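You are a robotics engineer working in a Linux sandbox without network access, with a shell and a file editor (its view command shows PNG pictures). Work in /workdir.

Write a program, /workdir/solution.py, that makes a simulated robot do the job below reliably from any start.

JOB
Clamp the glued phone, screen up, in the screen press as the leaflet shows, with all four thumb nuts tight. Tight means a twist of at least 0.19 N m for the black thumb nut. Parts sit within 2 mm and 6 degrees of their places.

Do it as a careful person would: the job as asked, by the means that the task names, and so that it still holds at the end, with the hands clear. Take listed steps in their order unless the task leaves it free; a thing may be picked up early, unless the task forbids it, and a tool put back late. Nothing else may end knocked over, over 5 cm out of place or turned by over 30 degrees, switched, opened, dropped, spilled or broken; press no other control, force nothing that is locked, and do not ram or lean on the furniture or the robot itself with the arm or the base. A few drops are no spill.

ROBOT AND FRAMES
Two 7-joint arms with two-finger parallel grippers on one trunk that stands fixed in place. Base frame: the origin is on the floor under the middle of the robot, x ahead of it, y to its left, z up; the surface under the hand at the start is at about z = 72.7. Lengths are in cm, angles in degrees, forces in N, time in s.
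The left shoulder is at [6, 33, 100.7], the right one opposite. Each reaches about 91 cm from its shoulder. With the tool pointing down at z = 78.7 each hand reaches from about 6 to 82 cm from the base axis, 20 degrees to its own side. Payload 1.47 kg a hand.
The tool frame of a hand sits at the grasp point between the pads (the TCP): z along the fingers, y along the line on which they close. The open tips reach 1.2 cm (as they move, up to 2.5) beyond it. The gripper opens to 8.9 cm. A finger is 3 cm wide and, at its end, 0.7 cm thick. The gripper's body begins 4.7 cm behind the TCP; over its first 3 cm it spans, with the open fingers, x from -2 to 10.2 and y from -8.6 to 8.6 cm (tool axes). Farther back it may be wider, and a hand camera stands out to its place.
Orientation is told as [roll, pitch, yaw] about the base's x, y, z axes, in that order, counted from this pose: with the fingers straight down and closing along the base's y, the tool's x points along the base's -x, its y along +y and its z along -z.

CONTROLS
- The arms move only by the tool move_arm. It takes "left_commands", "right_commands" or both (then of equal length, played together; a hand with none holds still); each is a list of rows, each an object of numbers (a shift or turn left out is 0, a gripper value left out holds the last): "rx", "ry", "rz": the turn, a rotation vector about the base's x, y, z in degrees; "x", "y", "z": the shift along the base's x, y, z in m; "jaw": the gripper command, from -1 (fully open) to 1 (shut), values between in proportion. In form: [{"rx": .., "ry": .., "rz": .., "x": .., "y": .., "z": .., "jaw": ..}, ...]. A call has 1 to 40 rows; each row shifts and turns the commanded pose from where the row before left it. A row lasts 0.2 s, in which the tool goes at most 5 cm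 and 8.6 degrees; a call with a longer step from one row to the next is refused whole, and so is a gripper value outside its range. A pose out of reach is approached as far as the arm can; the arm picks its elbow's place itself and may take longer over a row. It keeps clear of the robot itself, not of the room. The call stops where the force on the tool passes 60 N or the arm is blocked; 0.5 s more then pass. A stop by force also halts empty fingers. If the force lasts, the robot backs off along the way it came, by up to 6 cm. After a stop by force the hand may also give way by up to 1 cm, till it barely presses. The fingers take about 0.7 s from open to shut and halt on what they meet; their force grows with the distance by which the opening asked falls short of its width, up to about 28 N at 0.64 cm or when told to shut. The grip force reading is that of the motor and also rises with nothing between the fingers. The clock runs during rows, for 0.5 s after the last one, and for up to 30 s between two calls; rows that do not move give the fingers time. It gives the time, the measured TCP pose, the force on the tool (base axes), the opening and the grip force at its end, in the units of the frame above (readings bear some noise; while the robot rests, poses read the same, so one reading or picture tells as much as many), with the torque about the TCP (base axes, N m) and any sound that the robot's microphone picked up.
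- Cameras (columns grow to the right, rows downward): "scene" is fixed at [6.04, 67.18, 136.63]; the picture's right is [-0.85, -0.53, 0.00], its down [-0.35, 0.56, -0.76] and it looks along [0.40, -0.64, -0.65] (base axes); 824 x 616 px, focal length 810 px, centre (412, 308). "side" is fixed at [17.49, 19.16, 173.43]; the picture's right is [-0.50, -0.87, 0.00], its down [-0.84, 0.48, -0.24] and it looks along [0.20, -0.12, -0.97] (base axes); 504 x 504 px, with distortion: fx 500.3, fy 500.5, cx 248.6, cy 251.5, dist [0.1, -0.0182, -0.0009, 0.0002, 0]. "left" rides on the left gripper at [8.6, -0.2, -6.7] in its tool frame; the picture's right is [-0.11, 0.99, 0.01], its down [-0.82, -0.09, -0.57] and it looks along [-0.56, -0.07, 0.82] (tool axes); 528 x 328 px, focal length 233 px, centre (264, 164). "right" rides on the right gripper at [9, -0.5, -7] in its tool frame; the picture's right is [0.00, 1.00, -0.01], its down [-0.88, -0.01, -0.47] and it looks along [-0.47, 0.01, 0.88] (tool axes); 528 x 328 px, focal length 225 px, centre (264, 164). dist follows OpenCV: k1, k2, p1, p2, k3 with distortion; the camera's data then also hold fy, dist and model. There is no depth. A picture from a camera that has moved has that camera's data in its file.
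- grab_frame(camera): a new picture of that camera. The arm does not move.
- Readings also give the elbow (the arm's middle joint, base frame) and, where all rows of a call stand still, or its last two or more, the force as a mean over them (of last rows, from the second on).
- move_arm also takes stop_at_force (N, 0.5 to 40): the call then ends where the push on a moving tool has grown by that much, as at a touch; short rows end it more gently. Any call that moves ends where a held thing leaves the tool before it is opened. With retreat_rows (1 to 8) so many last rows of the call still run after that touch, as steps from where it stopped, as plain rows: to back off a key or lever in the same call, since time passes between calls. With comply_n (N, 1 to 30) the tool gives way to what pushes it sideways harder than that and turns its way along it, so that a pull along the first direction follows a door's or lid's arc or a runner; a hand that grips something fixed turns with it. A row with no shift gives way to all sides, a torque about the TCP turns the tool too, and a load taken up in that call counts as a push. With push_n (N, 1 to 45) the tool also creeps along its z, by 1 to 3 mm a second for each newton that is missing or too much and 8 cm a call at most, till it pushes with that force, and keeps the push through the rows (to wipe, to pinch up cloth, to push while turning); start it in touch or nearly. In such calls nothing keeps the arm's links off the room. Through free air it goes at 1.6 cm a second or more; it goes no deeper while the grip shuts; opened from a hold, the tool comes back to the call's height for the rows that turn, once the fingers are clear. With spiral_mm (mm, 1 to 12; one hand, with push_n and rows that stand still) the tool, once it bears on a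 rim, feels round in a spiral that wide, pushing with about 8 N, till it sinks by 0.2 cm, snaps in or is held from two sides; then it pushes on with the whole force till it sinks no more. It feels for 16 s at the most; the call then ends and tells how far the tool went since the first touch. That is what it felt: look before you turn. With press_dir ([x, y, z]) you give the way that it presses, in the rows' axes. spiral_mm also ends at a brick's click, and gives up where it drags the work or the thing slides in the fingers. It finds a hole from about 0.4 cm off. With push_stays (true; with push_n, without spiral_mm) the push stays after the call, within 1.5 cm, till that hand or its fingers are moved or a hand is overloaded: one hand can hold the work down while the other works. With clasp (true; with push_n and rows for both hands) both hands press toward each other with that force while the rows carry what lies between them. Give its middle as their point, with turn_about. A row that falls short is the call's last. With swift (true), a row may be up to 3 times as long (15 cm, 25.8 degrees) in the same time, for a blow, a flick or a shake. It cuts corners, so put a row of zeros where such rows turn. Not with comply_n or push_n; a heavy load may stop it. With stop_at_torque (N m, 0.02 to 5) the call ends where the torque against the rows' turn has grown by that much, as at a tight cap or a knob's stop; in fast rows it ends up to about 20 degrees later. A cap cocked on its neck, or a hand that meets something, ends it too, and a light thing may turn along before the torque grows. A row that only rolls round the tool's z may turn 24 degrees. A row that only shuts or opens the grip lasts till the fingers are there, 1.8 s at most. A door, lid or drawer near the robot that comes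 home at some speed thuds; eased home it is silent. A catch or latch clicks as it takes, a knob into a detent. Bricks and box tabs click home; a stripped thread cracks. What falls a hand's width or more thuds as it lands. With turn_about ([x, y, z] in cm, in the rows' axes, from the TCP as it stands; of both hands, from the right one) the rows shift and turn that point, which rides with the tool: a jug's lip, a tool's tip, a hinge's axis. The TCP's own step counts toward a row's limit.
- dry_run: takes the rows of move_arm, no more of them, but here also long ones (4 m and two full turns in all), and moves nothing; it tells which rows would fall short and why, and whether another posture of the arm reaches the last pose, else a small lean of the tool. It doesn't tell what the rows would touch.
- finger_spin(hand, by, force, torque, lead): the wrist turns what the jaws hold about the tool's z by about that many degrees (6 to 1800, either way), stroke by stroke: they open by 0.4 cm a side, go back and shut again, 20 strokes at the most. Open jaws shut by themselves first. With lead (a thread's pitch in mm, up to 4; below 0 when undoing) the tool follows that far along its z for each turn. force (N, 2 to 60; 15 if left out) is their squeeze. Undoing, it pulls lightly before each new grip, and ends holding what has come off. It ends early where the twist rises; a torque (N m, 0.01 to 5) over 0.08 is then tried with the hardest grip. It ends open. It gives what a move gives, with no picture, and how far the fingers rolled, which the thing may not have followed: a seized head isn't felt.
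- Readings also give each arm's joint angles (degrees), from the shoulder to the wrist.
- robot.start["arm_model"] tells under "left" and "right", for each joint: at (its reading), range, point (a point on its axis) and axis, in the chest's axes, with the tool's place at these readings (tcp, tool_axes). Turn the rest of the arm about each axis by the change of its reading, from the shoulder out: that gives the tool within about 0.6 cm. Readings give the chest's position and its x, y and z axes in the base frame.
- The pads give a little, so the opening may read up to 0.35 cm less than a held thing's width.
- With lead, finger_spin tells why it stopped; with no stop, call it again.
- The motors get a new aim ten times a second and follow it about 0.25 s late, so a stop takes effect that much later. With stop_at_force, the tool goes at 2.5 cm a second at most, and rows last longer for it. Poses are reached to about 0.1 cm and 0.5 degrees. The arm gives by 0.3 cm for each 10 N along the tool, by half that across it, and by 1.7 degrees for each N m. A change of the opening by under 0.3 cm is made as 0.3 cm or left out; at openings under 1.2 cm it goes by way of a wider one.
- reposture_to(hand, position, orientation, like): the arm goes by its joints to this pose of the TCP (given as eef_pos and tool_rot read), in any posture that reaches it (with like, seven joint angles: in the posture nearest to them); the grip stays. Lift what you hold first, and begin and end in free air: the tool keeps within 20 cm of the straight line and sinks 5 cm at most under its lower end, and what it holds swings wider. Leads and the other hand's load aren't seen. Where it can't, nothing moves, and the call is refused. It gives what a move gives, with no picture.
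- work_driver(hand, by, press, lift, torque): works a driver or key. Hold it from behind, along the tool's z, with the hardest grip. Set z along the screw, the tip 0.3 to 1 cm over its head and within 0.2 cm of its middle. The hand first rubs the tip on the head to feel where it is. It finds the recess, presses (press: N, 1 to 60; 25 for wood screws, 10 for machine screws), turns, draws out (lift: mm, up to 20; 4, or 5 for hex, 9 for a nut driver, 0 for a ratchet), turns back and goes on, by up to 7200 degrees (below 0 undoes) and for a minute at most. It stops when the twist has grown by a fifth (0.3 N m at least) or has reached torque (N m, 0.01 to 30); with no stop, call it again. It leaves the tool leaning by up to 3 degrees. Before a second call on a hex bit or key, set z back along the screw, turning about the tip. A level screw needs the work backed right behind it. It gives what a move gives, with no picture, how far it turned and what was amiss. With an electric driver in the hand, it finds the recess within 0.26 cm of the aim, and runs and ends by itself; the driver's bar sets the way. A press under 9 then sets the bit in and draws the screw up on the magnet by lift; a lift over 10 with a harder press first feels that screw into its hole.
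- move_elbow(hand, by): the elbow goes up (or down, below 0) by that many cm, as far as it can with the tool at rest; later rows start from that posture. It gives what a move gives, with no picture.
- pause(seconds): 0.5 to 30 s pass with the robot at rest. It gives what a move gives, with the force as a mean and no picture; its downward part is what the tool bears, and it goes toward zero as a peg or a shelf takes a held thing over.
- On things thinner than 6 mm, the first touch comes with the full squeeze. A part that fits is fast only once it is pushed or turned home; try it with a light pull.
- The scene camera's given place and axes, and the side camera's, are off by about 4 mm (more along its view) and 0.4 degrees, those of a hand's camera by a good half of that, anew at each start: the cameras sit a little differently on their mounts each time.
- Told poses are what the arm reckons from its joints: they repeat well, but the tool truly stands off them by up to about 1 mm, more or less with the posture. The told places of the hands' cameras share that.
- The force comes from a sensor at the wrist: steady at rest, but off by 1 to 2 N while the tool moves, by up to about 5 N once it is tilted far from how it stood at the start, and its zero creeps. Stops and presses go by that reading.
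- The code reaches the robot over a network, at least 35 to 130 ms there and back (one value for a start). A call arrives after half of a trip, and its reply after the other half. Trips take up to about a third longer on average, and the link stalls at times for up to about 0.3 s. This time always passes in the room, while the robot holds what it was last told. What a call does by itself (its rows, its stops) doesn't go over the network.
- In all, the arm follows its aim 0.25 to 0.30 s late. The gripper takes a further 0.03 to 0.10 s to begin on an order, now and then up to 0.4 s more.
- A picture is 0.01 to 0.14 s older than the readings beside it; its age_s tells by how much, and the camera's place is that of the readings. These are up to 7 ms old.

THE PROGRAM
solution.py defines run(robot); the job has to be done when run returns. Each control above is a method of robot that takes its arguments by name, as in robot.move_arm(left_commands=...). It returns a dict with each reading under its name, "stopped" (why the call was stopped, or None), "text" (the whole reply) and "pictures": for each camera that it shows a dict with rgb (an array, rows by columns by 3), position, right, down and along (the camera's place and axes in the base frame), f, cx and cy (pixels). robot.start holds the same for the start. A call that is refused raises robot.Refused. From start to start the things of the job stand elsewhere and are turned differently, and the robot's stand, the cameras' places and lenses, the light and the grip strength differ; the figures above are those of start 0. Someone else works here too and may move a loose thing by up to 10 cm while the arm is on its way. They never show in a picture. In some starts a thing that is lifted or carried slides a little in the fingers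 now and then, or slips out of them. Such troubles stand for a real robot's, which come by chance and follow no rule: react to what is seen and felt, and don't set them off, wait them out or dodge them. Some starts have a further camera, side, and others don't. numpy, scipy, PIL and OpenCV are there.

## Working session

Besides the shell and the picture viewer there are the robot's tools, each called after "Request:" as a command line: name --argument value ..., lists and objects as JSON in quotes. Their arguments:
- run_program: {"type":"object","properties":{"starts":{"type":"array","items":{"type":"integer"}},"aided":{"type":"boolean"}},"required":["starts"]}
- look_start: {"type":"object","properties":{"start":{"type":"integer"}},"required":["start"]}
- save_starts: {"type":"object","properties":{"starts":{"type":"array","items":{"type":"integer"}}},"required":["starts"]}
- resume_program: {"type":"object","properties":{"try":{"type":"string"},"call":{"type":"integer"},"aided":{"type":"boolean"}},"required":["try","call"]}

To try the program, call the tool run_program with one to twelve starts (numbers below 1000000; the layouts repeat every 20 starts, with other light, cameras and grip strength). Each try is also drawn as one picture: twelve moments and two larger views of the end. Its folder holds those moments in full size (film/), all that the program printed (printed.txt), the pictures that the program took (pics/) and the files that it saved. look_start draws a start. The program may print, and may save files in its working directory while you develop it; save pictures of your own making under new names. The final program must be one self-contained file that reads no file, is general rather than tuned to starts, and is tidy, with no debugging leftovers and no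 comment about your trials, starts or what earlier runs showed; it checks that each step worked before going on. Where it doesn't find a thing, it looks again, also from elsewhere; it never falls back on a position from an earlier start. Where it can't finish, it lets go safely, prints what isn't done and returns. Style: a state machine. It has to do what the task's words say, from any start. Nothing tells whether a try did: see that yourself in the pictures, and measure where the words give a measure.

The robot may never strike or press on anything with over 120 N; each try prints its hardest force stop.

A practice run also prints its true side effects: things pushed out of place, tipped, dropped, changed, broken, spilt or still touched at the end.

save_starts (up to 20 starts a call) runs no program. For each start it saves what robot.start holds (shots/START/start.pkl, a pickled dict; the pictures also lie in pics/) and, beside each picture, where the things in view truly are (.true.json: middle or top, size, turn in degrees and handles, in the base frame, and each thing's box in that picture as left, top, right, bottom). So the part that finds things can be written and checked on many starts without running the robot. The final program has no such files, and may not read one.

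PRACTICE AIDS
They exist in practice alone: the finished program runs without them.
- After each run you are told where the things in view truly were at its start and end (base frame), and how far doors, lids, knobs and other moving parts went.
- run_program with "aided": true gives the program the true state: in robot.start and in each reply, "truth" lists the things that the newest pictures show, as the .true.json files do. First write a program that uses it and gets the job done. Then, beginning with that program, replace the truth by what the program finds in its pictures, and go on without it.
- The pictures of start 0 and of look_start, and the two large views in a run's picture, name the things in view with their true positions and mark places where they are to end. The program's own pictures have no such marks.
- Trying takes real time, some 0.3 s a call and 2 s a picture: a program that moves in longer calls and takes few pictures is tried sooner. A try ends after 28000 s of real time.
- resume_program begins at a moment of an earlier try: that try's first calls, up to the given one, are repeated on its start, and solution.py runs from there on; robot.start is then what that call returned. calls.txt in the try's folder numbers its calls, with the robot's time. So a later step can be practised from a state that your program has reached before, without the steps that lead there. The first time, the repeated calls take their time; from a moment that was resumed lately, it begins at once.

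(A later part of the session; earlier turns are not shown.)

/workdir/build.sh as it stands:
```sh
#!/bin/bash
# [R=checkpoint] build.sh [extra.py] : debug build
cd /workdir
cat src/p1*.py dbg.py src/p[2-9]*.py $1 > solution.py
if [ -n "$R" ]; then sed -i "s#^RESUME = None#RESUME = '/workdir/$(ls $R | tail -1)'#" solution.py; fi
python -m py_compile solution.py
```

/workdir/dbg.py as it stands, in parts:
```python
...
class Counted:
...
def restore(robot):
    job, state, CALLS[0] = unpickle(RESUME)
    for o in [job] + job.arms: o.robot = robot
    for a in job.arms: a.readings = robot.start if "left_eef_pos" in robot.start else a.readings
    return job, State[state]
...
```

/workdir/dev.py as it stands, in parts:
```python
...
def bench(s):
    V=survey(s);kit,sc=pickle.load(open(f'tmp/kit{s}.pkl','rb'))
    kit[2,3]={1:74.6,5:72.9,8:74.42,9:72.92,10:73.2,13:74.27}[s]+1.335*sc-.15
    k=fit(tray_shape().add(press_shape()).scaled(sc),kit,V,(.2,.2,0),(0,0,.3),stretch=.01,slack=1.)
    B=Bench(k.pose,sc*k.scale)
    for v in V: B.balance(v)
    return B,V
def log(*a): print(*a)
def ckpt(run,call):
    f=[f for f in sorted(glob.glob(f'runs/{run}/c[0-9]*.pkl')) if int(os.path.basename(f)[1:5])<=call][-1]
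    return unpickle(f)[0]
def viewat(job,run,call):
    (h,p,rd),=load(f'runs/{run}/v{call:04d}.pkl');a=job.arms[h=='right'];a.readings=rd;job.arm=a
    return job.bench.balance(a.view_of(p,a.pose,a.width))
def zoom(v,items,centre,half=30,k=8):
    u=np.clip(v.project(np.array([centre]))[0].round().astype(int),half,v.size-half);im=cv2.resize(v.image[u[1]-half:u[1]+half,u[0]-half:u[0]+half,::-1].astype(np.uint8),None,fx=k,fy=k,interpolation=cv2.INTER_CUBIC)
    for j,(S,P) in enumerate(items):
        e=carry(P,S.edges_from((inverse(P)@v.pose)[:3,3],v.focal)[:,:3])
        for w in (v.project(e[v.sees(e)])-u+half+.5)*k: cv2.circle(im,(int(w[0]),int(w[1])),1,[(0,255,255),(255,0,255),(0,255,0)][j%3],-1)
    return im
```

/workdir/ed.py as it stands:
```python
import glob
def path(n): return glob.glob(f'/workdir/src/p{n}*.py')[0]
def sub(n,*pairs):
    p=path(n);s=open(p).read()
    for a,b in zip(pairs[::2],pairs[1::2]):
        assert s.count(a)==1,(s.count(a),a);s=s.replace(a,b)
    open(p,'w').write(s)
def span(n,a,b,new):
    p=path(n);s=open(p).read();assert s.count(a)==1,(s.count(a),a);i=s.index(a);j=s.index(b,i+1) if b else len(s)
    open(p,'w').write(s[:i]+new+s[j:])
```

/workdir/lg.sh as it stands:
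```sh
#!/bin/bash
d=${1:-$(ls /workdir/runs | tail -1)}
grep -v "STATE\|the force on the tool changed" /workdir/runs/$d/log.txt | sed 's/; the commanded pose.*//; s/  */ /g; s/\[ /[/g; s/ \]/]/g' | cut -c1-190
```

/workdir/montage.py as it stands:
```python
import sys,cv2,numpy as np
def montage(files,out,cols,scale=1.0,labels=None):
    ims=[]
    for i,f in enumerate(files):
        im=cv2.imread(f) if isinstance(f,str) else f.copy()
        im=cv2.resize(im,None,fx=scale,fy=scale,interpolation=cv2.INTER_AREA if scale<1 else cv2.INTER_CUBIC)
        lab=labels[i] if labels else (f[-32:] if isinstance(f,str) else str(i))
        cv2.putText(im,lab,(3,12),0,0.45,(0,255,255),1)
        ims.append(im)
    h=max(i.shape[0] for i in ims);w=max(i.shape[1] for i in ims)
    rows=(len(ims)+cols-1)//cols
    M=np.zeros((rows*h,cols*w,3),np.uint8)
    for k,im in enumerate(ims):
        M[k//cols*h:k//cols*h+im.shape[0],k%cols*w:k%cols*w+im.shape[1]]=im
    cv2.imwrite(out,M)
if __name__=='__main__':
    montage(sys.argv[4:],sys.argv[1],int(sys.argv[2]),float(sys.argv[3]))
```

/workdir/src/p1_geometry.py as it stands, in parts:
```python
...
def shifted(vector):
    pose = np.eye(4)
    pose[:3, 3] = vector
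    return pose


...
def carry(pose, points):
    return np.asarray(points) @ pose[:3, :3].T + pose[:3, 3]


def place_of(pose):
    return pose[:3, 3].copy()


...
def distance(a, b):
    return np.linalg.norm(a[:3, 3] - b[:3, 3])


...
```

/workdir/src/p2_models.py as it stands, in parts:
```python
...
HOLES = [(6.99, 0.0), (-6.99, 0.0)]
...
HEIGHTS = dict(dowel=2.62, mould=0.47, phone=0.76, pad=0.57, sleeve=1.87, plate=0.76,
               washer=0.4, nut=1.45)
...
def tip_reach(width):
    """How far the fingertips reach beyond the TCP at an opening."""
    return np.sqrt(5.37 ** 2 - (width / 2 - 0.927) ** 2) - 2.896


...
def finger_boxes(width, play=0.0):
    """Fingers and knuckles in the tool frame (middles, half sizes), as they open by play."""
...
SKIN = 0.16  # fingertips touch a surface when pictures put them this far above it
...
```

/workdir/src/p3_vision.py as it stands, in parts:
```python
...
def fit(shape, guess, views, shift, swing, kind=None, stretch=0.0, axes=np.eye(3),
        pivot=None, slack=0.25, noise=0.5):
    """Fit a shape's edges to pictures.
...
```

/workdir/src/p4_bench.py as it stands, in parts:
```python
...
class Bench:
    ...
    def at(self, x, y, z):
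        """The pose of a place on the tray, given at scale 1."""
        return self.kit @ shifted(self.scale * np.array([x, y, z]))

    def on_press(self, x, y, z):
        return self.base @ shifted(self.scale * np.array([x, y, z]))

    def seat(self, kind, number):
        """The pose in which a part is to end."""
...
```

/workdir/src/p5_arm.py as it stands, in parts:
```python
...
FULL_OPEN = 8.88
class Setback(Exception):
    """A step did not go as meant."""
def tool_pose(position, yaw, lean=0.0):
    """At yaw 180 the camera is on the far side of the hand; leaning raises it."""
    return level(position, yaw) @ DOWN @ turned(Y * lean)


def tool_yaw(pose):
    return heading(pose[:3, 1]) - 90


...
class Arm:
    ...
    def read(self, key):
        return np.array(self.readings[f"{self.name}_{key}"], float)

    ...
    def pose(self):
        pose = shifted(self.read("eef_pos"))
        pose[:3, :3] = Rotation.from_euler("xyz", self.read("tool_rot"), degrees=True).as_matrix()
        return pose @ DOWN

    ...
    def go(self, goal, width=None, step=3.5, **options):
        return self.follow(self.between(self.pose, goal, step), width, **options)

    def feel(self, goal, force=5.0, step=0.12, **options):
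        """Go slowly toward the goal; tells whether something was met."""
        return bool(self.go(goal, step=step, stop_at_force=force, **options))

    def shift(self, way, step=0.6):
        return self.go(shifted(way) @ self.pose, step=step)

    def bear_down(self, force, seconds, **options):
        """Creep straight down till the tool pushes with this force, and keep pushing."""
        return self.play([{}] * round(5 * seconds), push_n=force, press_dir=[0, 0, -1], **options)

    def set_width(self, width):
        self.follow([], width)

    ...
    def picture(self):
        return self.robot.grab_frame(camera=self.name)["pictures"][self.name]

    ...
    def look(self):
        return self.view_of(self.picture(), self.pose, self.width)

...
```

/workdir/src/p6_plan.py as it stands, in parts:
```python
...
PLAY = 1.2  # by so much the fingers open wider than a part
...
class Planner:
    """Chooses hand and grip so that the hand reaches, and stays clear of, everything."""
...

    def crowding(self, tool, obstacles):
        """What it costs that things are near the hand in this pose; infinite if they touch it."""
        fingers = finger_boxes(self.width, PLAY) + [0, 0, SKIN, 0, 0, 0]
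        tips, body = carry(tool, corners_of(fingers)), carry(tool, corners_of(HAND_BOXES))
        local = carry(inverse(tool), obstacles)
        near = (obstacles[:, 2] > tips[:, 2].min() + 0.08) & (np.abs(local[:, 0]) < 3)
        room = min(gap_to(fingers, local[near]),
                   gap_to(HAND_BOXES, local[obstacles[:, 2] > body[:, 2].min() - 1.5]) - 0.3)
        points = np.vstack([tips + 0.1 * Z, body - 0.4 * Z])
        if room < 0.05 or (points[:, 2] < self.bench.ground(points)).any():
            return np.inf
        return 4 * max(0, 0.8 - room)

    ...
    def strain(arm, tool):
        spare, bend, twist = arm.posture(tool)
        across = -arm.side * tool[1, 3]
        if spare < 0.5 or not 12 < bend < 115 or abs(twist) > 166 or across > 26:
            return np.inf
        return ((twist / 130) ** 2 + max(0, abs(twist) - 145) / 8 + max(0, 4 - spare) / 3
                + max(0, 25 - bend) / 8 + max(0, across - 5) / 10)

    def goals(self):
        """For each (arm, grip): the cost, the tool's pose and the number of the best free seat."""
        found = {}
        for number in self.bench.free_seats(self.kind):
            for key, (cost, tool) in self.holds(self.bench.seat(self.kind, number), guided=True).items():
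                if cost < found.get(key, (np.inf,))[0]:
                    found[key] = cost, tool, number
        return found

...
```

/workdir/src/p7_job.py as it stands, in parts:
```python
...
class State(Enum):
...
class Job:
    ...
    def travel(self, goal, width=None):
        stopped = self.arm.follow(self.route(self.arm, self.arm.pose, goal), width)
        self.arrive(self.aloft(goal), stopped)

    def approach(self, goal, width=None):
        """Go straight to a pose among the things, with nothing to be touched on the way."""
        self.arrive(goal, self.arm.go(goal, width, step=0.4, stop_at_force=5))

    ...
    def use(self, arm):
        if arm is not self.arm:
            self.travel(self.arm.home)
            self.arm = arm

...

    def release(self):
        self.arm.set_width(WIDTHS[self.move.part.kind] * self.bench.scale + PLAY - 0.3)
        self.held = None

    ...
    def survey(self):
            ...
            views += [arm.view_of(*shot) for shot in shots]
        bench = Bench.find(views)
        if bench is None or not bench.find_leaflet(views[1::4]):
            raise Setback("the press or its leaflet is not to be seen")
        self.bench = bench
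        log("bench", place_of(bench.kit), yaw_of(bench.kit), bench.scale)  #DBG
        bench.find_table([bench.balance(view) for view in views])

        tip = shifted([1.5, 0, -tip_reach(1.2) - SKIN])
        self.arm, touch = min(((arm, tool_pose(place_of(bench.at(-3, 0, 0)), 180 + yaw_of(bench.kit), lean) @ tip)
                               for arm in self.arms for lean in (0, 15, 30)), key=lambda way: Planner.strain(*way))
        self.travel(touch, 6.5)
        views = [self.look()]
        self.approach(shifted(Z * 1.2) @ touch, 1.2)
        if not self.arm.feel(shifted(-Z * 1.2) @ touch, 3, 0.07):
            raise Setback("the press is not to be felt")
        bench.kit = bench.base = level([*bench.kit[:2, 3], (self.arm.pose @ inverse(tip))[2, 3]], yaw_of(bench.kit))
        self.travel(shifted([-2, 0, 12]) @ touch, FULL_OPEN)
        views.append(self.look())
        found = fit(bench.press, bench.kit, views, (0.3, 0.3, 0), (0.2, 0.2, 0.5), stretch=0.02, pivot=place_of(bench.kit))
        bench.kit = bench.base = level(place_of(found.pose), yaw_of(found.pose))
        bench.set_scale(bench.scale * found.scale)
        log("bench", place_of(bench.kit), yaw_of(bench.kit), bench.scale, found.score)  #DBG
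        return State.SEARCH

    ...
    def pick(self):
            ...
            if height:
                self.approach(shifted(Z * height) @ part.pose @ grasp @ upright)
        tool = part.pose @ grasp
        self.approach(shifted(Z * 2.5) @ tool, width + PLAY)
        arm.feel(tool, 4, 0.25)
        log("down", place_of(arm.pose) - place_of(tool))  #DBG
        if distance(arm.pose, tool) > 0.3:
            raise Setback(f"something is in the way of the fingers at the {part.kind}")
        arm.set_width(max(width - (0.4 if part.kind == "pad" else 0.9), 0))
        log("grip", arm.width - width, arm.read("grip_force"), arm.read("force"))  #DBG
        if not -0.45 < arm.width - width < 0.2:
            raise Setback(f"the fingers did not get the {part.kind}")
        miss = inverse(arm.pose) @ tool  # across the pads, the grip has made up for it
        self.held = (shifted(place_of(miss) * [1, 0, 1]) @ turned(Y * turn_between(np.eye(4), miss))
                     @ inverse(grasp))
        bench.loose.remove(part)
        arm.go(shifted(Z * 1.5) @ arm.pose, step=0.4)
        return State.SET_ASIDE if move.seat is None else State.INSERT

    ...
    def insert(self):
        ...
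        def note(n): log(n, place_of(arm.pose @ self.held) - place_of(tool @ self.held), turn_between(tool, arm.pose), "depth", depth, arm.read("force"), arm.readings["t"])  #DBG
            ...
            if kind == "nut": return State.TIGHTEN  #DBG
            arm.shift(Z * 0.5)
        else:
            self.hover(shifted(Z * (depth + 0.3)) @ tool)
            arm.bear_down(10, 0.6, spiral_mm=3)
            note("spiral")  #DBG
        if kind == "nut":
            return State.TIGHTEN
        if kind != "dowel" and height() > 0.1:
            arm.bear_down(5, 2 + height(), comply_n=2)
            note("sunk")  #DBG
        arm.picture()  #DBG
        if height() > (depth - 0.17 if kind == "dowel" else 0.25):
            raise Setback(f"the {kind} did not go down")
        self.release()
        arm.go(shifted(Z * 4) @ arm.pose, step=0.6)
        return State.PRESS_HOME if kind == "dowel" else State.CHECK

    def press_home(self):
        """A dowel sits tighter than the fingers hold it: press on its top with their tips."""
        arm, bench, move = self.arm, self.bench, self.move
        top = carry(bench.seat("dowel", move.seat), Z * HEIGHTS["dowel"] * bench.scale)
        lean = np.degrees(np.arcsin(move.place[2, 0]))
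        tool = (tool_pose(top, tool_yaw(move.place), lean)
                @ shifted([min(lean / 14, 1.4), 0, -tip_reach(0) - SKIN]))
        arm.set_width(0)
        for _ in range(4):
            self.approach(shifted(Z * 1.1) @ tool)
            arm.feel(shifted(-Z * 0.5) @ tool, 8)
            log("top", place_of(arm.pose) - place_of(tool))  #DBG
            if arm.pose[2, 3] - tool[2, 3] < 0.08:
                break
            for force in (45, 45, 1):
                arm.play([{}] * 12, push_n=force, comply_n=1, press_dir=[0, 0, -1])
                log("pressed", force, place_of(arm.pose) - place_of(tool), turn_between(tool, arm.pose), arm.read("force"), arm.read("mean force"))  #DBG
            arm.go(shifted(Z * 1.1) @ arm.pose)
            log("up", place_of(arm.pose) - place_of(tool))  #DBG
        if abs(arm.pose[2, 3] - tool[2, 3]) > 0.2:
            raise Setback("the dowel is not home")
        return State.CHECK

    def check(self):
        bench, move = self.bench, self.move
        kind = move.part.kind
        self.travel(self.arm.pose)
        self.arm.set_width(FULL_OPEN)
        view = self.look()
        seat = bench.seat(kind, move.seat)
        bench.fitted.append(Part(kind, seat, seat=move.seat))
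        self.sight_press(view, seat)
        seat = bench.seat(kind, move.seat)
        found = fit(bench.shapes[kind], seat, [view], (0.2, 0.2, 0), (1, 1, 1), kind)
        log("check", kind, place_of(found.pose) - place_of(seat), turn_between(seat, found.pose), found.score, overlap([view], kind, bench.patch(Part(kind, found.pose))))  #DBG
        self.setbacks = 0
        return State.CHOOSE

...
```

View /workdir/tmp/m.png

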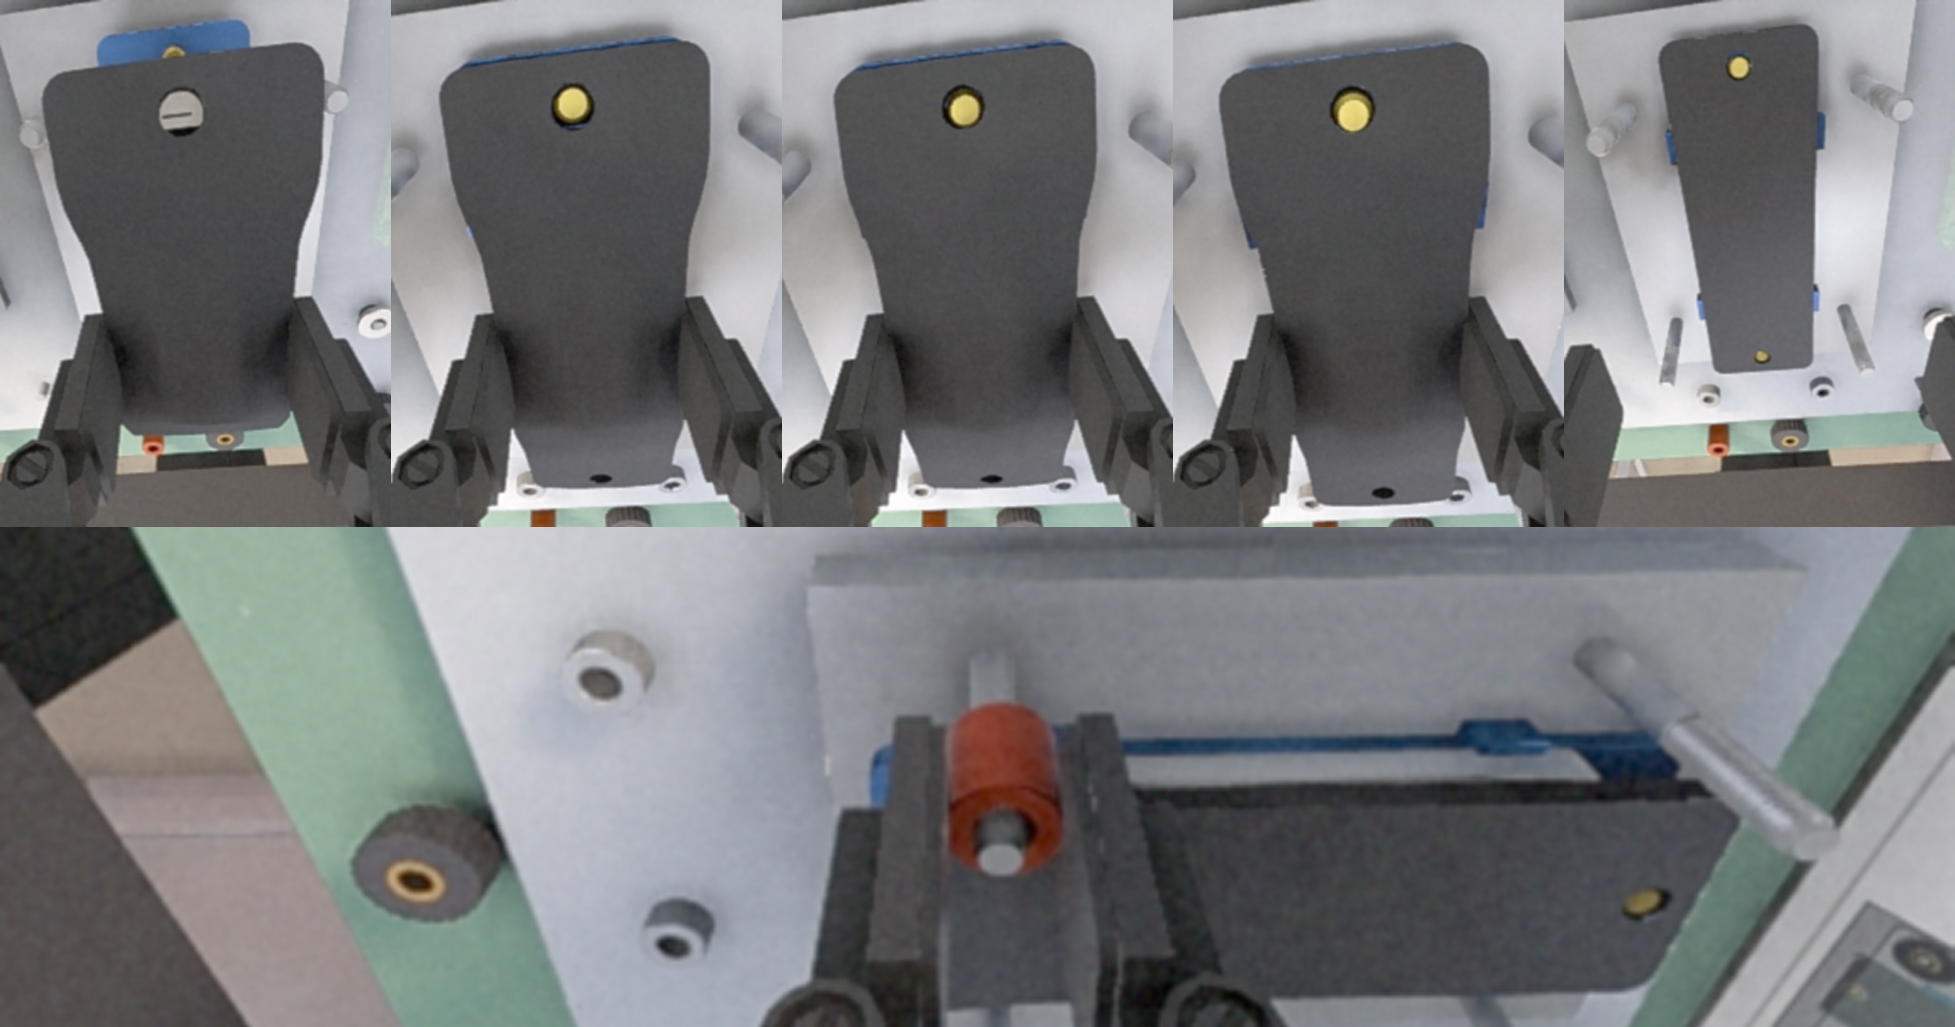

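```bash
cd /workdir && cat > x6.py <<'EOF'
def run(robot):
    robot=Counted(robot);job,_=restore(robot);bench=job.bench;arm=job.arm
    def touch(n,pose,yaw=180,f=2):
        tool=tool_pose(place_of(pose),yaw)@shifted(-Z*(tip_reach(0)+SKIN))
        job.travel(tool,0);arm.go(shifted(Z*1.2)@tool);arm.feel(shifted(-Z*.7)@tool,f,.06)
        log(n,(arm.pose[2,3]-tip_reach(0)-SKIN-bench.kit[2,3])/bench.scale,arm.read('force'))
    def cam(x,y,z,yaw,lean=0):
        t=tool_pose(place_of(bench.on_press(x,y,z)),yaw,lean)@shifted([-8.6,0,6.7]);job.travel(t,FULL_OPEN);arm.go(t);arm.picture()
    cam(-6,0,13.5,180);cam(-3,-9,13.5,90)
    touch('mid',bench.on_press(0,0,1.8),90);touch('near',bench.on_press(5,0,1.8),90);touch('far',bench.on_press(-5,0,1.8),90,1)
    touch('far',bench.on_press(-5,0,1.8),90,6);cam(-3,-9,13.5,90);cam(-6,0,13.5,180)
EOF
R='runs/021_start0/c0194*' ./build.sh x6.py
cat > t15.py <<'EOF'
from dev import *
run='022_start0';ims=[];job=ckpt('021_start0',194)
for f in sorted(glob.glob(f'runs/{run}/v*')):
    v=viewat(job,run,int(f[-8:-4]));v.image=255*(v.image/255)**.6
    ims.append(zoom(v,[],place_of(job.bench.on_press(-6,0,1.8)),45,5))
montage(ims,'tmp/m.png',4,1)
EOF
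```

```text
(no output)
```

Request:
resume_program --try "021_start0" --call 194

```text
start 0: the program ran to its end; ended at 417 s after 24 calls; force stops 0; side effects: none; picture: runs/022_start0/film.png
truly, at the start (base frame, cm): brass dowel middle [40.8, 18.8, 74.8], turned 30.0 degrees; brass dowel middle [33.8, -16.8, 74.8], turned -158.0 degrees; blue mould middle [52.1, 14.2, 74.7], turned -86.0 degrees; glued phone middle [51.9, 22.0, 74.7], turned 90.0 degrees; foam pad middle [51.0, 30.6, 74.6], turned -90.0 degrees; clear pressure plate middle [54.8, -14.7, 75.7], turned 90.0 degrees; red stop sleeve middle [31.2, 4.5, 73.7], turned 5.0 degrees; white washer middle [42.0, -9.9, 74.5], turned 89.0 degrees; red stop sleeve middle [35.5, 20.7, 74.4], turned -158.0 degrees; white washer middle [41.9, -15.8, 74.5], turned 88.0 degrees; red stop sleeve middle [34.5, 37.0, 73.7], turned -9.0 degrees; white washer middle [41.8, -21.8, 74.5], turned -89.0 degrees; red stop sleeve middle [33.8, 28.3, 74.4], turned -11.0 degrees; white washer middle [41.8, -27.9, 74.5], turned -99.0 degrees; black thumb nut middle [33.8, -11.4, 74.2], turned -125.0 degrees; black thumb nut middle [46.8, -27.5, 74.2], turned 166.0 degrees
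truly, at the end (base frame, cm): brass dowel middle [42.8, 0.6, 75.3], turned -16.0 degrees; blue mould middle [49.7, 0.5, 75.2], turned -91.0 degrees; glued phone middle [49.8, 0.5, 75.7], turned -90.0 degrees; foam pad middle [49.8, 0.5, 76.4], turned -90.0 degrees; clear pressure plate middle [54.9, -14.7, 75.7], turned 90.0 degrees; red stop sleeve middle [31.2, 4.5, 73.7], turned 5.0 degrees; white washer middle [42.0, -9.9, 74.5], turned 89.0 degrees; red stop sleeve middle [35.5, 20.7, 74.4], turned -158.0 degrees; white washer middle [41.9, -15.8, 74.5], turned 88.0 degrees; red stop sleeve middle [34.5, 37.0, 73.7], turned -9.0 degrees; white washer middle [41.8, -21.8, 74.5], turned -89.0 degrees; red stop sleeve middle [33.8, 28.3, 74.4], turned -11.0 degrees; white washer middle [41.8, -27.9, 74.5], turned -99.0 degrees; black thumb nut middle [33.8, -11.4, 74.2], turned -125.0 degrees; black thumb nut middle [46.8, -27.5, 74.2], turned 166.0 degrees; black thumb nut middle [31.1, -1.0, 73.4], turned -27.0 degrees
```

```bash
cd /workdir && ./lg.sh; python t15.py
```

```text
[203] mid 1.816 [0. 0.3 0.7]
[206] near 1.826 [0.2 0.1 0.4]
[209] far 1.846 [0. 0.3 0.5]
[212] far 1.836 [-0.3 0.4 0.6]
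```

View /workdir/tmp/m.png

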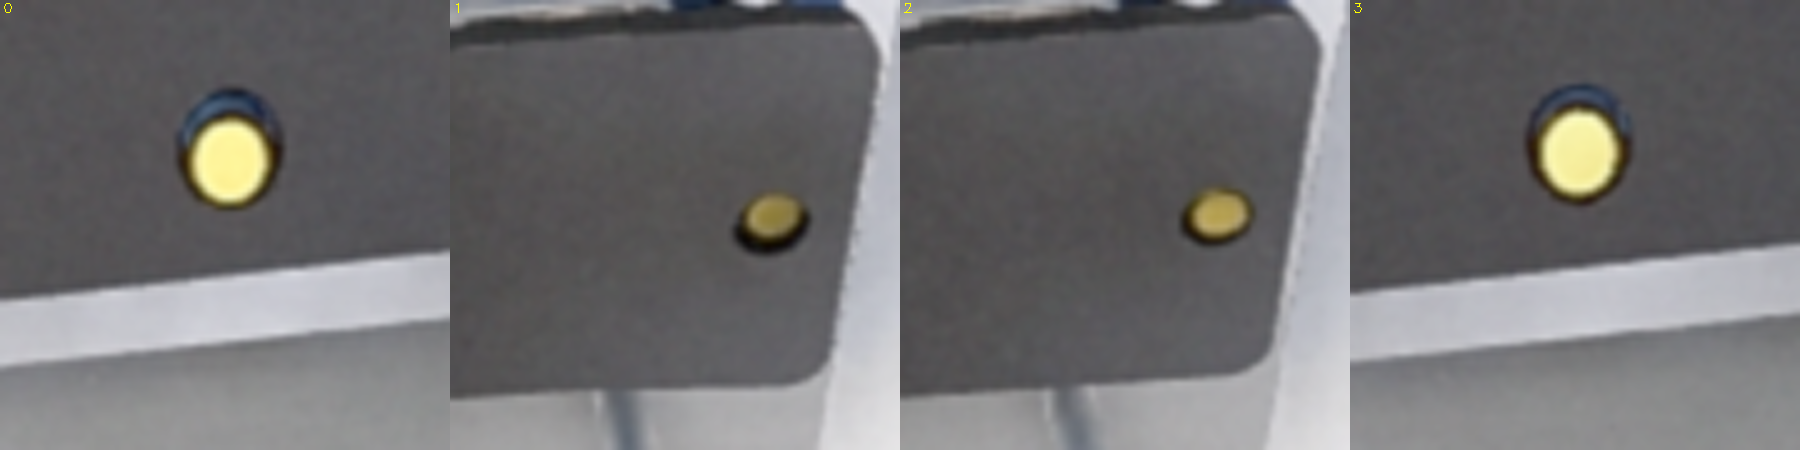

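```bash
cd /workdir && python - <<'EOF'
from ed import *
sub(6,'''    def crowding(self, tool, obstacles):
        """What it costs that things are near the hand in this pose; infinite if they touch it."""
        fingers = finger_boxes(self.width, PLAY) + [0, 0, SKIN, 0, 0, 0]''','''    def crowding(self, tool, obstacles, shut=False):
        """What it costs that things are near the hand in this pose; infinite if they touch it."""
        fingers = (finger_boxes(0) if shut else finger_boxes(self.width, PLAY)) + [0, 0, SKIN, 0, 0, 0]''',
'''    def goals(self):''','''    def touch(self, point, busy):
        """The best arm and tool pose to put shut fingertips on a point."""
        obstacles, ways = self.bench.obstacles(), []
        obstacles = obstacles[obstacles[:, 2] > point[2] + 0.2]
        for arm, yaw, lean in itertools.product(self.arms, range(60, 301, 20), (0, 10, 20, 30)):
            tool = tool_pose(point, yaw, lean) @ shifted([min(lean / 14, 1.4), 0, -tip_reach(0) - SKIN])
            tool[2, 3] += (1.5 - min(lean / 14, 1.4)) * np.sin(np.radians(lean))
            cost = self.strain(arm, tool) + lean / 15 + (arm is not busy)
            ways.append((cost + self.crowding(tool, obstacles, True), arm, tool))
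        cost, arm, tool = min(ways, key=lambda way: way[0])
        if cost == np.inf:
            raise Setback("a place on the press is out of reach")
        return arm, tool

    def goals(self):''')
sub(7,'''    def release(self):''','''    def touch(self, point, force):
        """Feel for a point with shut fingertips; gives how far above it they met something."""
        arm, tool = Planner(self.bench, self.arms, "dowel").touch(point, self.arm)
        self.use(arm)
        if distance(arm.pose, tool) > 2:
            self.travel(tool)
            arm.set_width(0)
        self.approach(shifted(Z * 1.3) @ tool)
        if not arm.feel(shifted(-Z * 1.3) @ tool, force, 0.08):
            raise Setback("the fingertips met nothing")
        log("touch", arm.name, place_of(arm.pose) - place_of(tool), tool_yaw(tool), np.degrees(np.arcsin(tool[2, 0])))  #DBG
        return arm.pose[2, 3] - tool[2, 3]

    def release(self):''',
'max(width - (0.4 if part.kind == "pad" else 0.9), 0)','max(width - 0.8, 0)',
'if not -0.45 < arm.width - width < 0.2:','if not (-0.95 if part.kind == "pad" else -0.6) < arm.width - width < 0.2:',
'''        if kind != "dowel" and height() > 0.1:
            arm.bear_down(5, 2 + height(), comply_n=2)
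            note("sunk")  #DBG
''','''        if kind != "dowel" and height() > 0.15:
            arm.bear_down(5, 2 + height(), comply_n=2)
            note("sunk")  #DBG
        if kind in ("sleeve", "plate") and height() > 0.2:  # the studs are thicker below the thread
            arm.bear_down(10, 0.6, spiral_mm=2)
            note("ledge")  #DBG
''','State.PRESS_HOME if kind == "dowel" else','State.PRESS_HOME if kind in ("dowel", "pad") else')
span(7,"        tip = shifted([1.5, 0, -tip_reach(1.2)","        found = fit(bench.press, bench.kit",'''        bench.kit = bench.base = shifted(Z * self.touch(place_of(bench.at(-2, 0, 0)), 3)) @ bench.kit
        views = []
        for way in ([0, 0, 7], [-2, 0, 5]):
            self.travel(shifted(way) @ self.arm.pose)
            self.arm.set_width(FULL_OPEN)
            views.append(self.look())
''')
span(7,"    def press_home(","    def check(",'''    def press_home(self):
        """Press on a dowel, which may sit tighter than the fingers hold it, or on the pad's ends."""
        bench, kind = self.bench, self.move.part.kind
        for number in [self.move.seat] if kind == "dowel" else range(len(HOLES)):
            top = carry(bench.seat("dowel", number), Z * HEIGHTS["dowel"] * bench.scale)
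            height = self.touch(top, 4)
            for _ in range(3 if kind == "dowel" else 0):
                if height < 0.08:
                    break
                self.arm.bear_down(45, 5, comply_n=1)
                self.arm.bear_down(1, 2.5, comply_n=1)
                self.arm.shift(Z * 1.2)
                height = self.touch(top, 4)
            if abs(height) > 0.22:
                raise Setback(f"the {kind} is not home")
        return State.CHECK

''')
EOF
R='runs/021_start0/c0161*' ./build.sh
```

```text
(no output)
```

Request:
resume_program --try "021_start0" --call 161

```text
start 0: the program ran to its end; ended at 649 s after 181 calls; force stops 0; side effects: sp plate is still touched; picture: runs/023_start0/film.png
truly, at the start (base frame, cm): brass dowel middle [40.8, 18.8, 74.8], turned 30.0 degrees; brass dowel middle [33.8, -16.8, 74.8], turned -158.0 degrees; blue mould middle [52.1, 14.2, 74.7], turned -86.0 degrees; glued phone middle [51.9, 22.0, 74.7], turned 90.0 degrees; foam pad middle [51.0, 30.6, 74.6], turned -90.0 degrees; clear pressure plate middle [54.8, -14.7, 75.7], turned 90.0 degrees; red stop sleeve middle [31.2, 4.5, 73.7], turned 5.0 degrees; white washer middle [42.0, -9.9, 74.5], turned 89.0 degrees; red stop sleeve middle [35.5, 20.7, 74.4], turned -158.0 degrees; white washer middle [41.9, -15.8, 74.5], turned 88.0 degrees; red stop sleeve middle [34.5, 37.0, 73.7], turned -9.0 degrees; white washer middle [41.8, -21.8, 74.5], turned -89.0 degrees; red stop sleeve middle [33.8, 28.3, 74.4], turned -11.0 degrees; white washer middle [41.8, -27.9, 74.5], turned -99.0 degrees; black thumb nut middle [33.8, -11.4, 74.2], turned -125.0 degrees; black thumb nut middle [46.8, -27.5, 74.2], turned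 166.0 degrees
truly, at the end (base frame, cm): brass dowel middle [42.8, 0.6, 75.3], turned -16.0 degrees; brass dowel middle [57.0, 0.4, 75.5], turned -135.0 degrees; blue mould middle [49.9, 0.5, 75.2], turned -91.0 degrees; glued phone middle [49.9, 0.5, 75.7], turned -90.0 degrees; foam pad middle [50.6, 0.5, 76.4], turned -91.0 degrees; clear pressure plate middle [49.8, 0.5, 79.0], turned 89.0 degrees; red stop sleeve middle [44.3, 5.2, 75.8], turned 34.0 degrees; white washer middle [42.0, -9.9, 74.5], turned 89.0 degrees; red stop sleeve middle [44.2, -4.1, 75.8], turned 97.0 degrees; white washer middle [41.9, -15.8, 74.5], turned 88.0 degrees; red stop sleeve middle [55.5, 5.1, 75.8], turned -114.0 degrees; white washer middle [41.8, -21.8, 74.5], turned -89.0 degrees; red stop sleeve middle [55.4, -4.2, 75.8], turned -86.0 degrees; white washer middle [41.8, -27.9, 74.5], turned -99.0 degrees; black thumb nut middle [33.8, -11.4, 74.2], turned -125.0 degrees; black thumb nut middle [46.8, -27.5, 74.2], turned 166.0 degrees
insert: the plate did not go down
```

```bash
cd /workdir; ./lg.sh | grep -v "seen\|down\|held\|press \|grip" | cut -c1-120 | head -90
```

```text
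[162] MOVE pad left 0.078 relays 0 [51.09 30.48 74.51] yaw/lean [179.74 -0.15 179.73 0.] seat 0 [49.71 0.53 78.24]
[172] pad end 1 [-0.33 -0.16 1.32] [-0.01 -17.55 -0.05] 0.5
[172] pad end -1 [0.33 0.14 1.48] [0.03 19.17 -0.17] 0.786
[179] flat [0.03 -0.01 0.67] [0.09 -0.2 -0.03] depth 0.478 [-0.1 0.1 0.2] 335.5
[181] stirred [-0. 0.04 0.72] [0.09 -0.2 -0.03] depth 0.478 [-0.1 0.1 -0.1] 341.6
[183] entry [0.03 0.01 0.06] [-0.01 -0.2 -0.13] depth 0.478 [-0.9 0.9 2.5] 344.8
[190] touch left [0.02 -0.04 0.09] -220.0 0.0
[194] touch left [0. 0.05 0.11] -220.0 0.0
[197] check pad [-0.11 -0.01 0.] [1.8 -0.18 -1.36] 0.685 0.888
[199] MOVE sleeve right 3.044 relays 0 [31.21 4.44 73.49] yaw/lean [239.7 0. 269.69 0.] seat 3 [44.34 5.13 78.31]
[214] entry [-0.02 -0.05 3.51] [-0.2 0.2 0.] depth 4.62 [-0.5 -0.1 0.1] 409.6
[215] sunk [0.03 0.06 0.03] [-0.1 0.1 0.] depth 4.62 [-0.5 0.7 3.4] 415.8
[221] check sleeve [0.01 -0.02 0.] [0.21 0.6 0.] 0.831 0.629
[223] MOVE sleeve left 3.366 relays 0 [35.53 20.7 74.23] yaw/lean [194.7 0. 89.88 0.] seat 1 [44.29 -4.14 78.31]
[245] entry [-0.06 0.06 3.61] [0.2 -0.3 -0.1] depth 4.62 [-0.2 0.1 -0.2] 464.9
[246] sunk [0.05 -0.01 -0.01] [0.1 -0.3 -0.1] depth 4.62 [-1. 0.9 5.4] 471.2
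[252] check sleeve [-0.02 -0.03 0.] [0.12 0.65 -0.] 0.804 0.622
[253] MOVE sleeve left 3.869 relays 0 [33.83 28.35 74.24] yaw/lean [164.7 0. 89.69 0.] seat 2 [55.38 -4.26 78.31]
[275] entry [-0.04 0.01 3.44] [0.1 0.1 -0.] depth 4.62 [-0.3 0.3 0.2] 515.7
[276] sunk [0.03 -0.05 -0.03] [0. -0. -0.1] depth 4.62 [-1.1 0.4 4.9] 521.7
[282] check sleeve [-0.05 -0.03 0.] [0.01 0.38 0.] 0.845 0.617
[283] MOVE sleeve left 3.981 relays 0 [34.53 37.07 73.47] yaw/lean [194.7 0. 89.61 0.] seat 0 [55.46 4.99 78.31]
[305] entry [0. 0.02 3.61] [-0.1 0.2 -0.] depth 4.62 [-0.3 0.4 0.] 568.2
[306] sunk [-0.02 -0.06 2.3] [-0.1 0. 0.] depth 4.62 [-1. 0.3 5.1] 574.5
[307] ledge [0.07 0.03 0.01] [-0.5 -0.2 -0.1] depth 4.62 [-0.6 0.5 1.3] 578.9
[313] check sleeve [0.02 0.05 0.] [0.4 0.73 -0.] 0.869 0.602
[315] MOVE plate right 0.11 relays 0 [54.97 -14.68 74.65] yaw/lean [180.71 0.15 179.59 0.] seat 0 [49.8 0.39 80.27]
[339] entry [0.01 0.02 1.85] [0.04 -0.24 -0.07] depth 2.758 [-0.4 0. -0.1] 627.4
[340] sunk [0.08 -0.02 1.03] [-0.26 -0.64 -0.07] depth 2.758 [-0.1 0. 2.9] 631.8
[341] ledge [0.02 0.01 0.9] [-0.67 -1.13 -1.37] depth 2.758 [3.4 -8.3 7.8] 648.7
```

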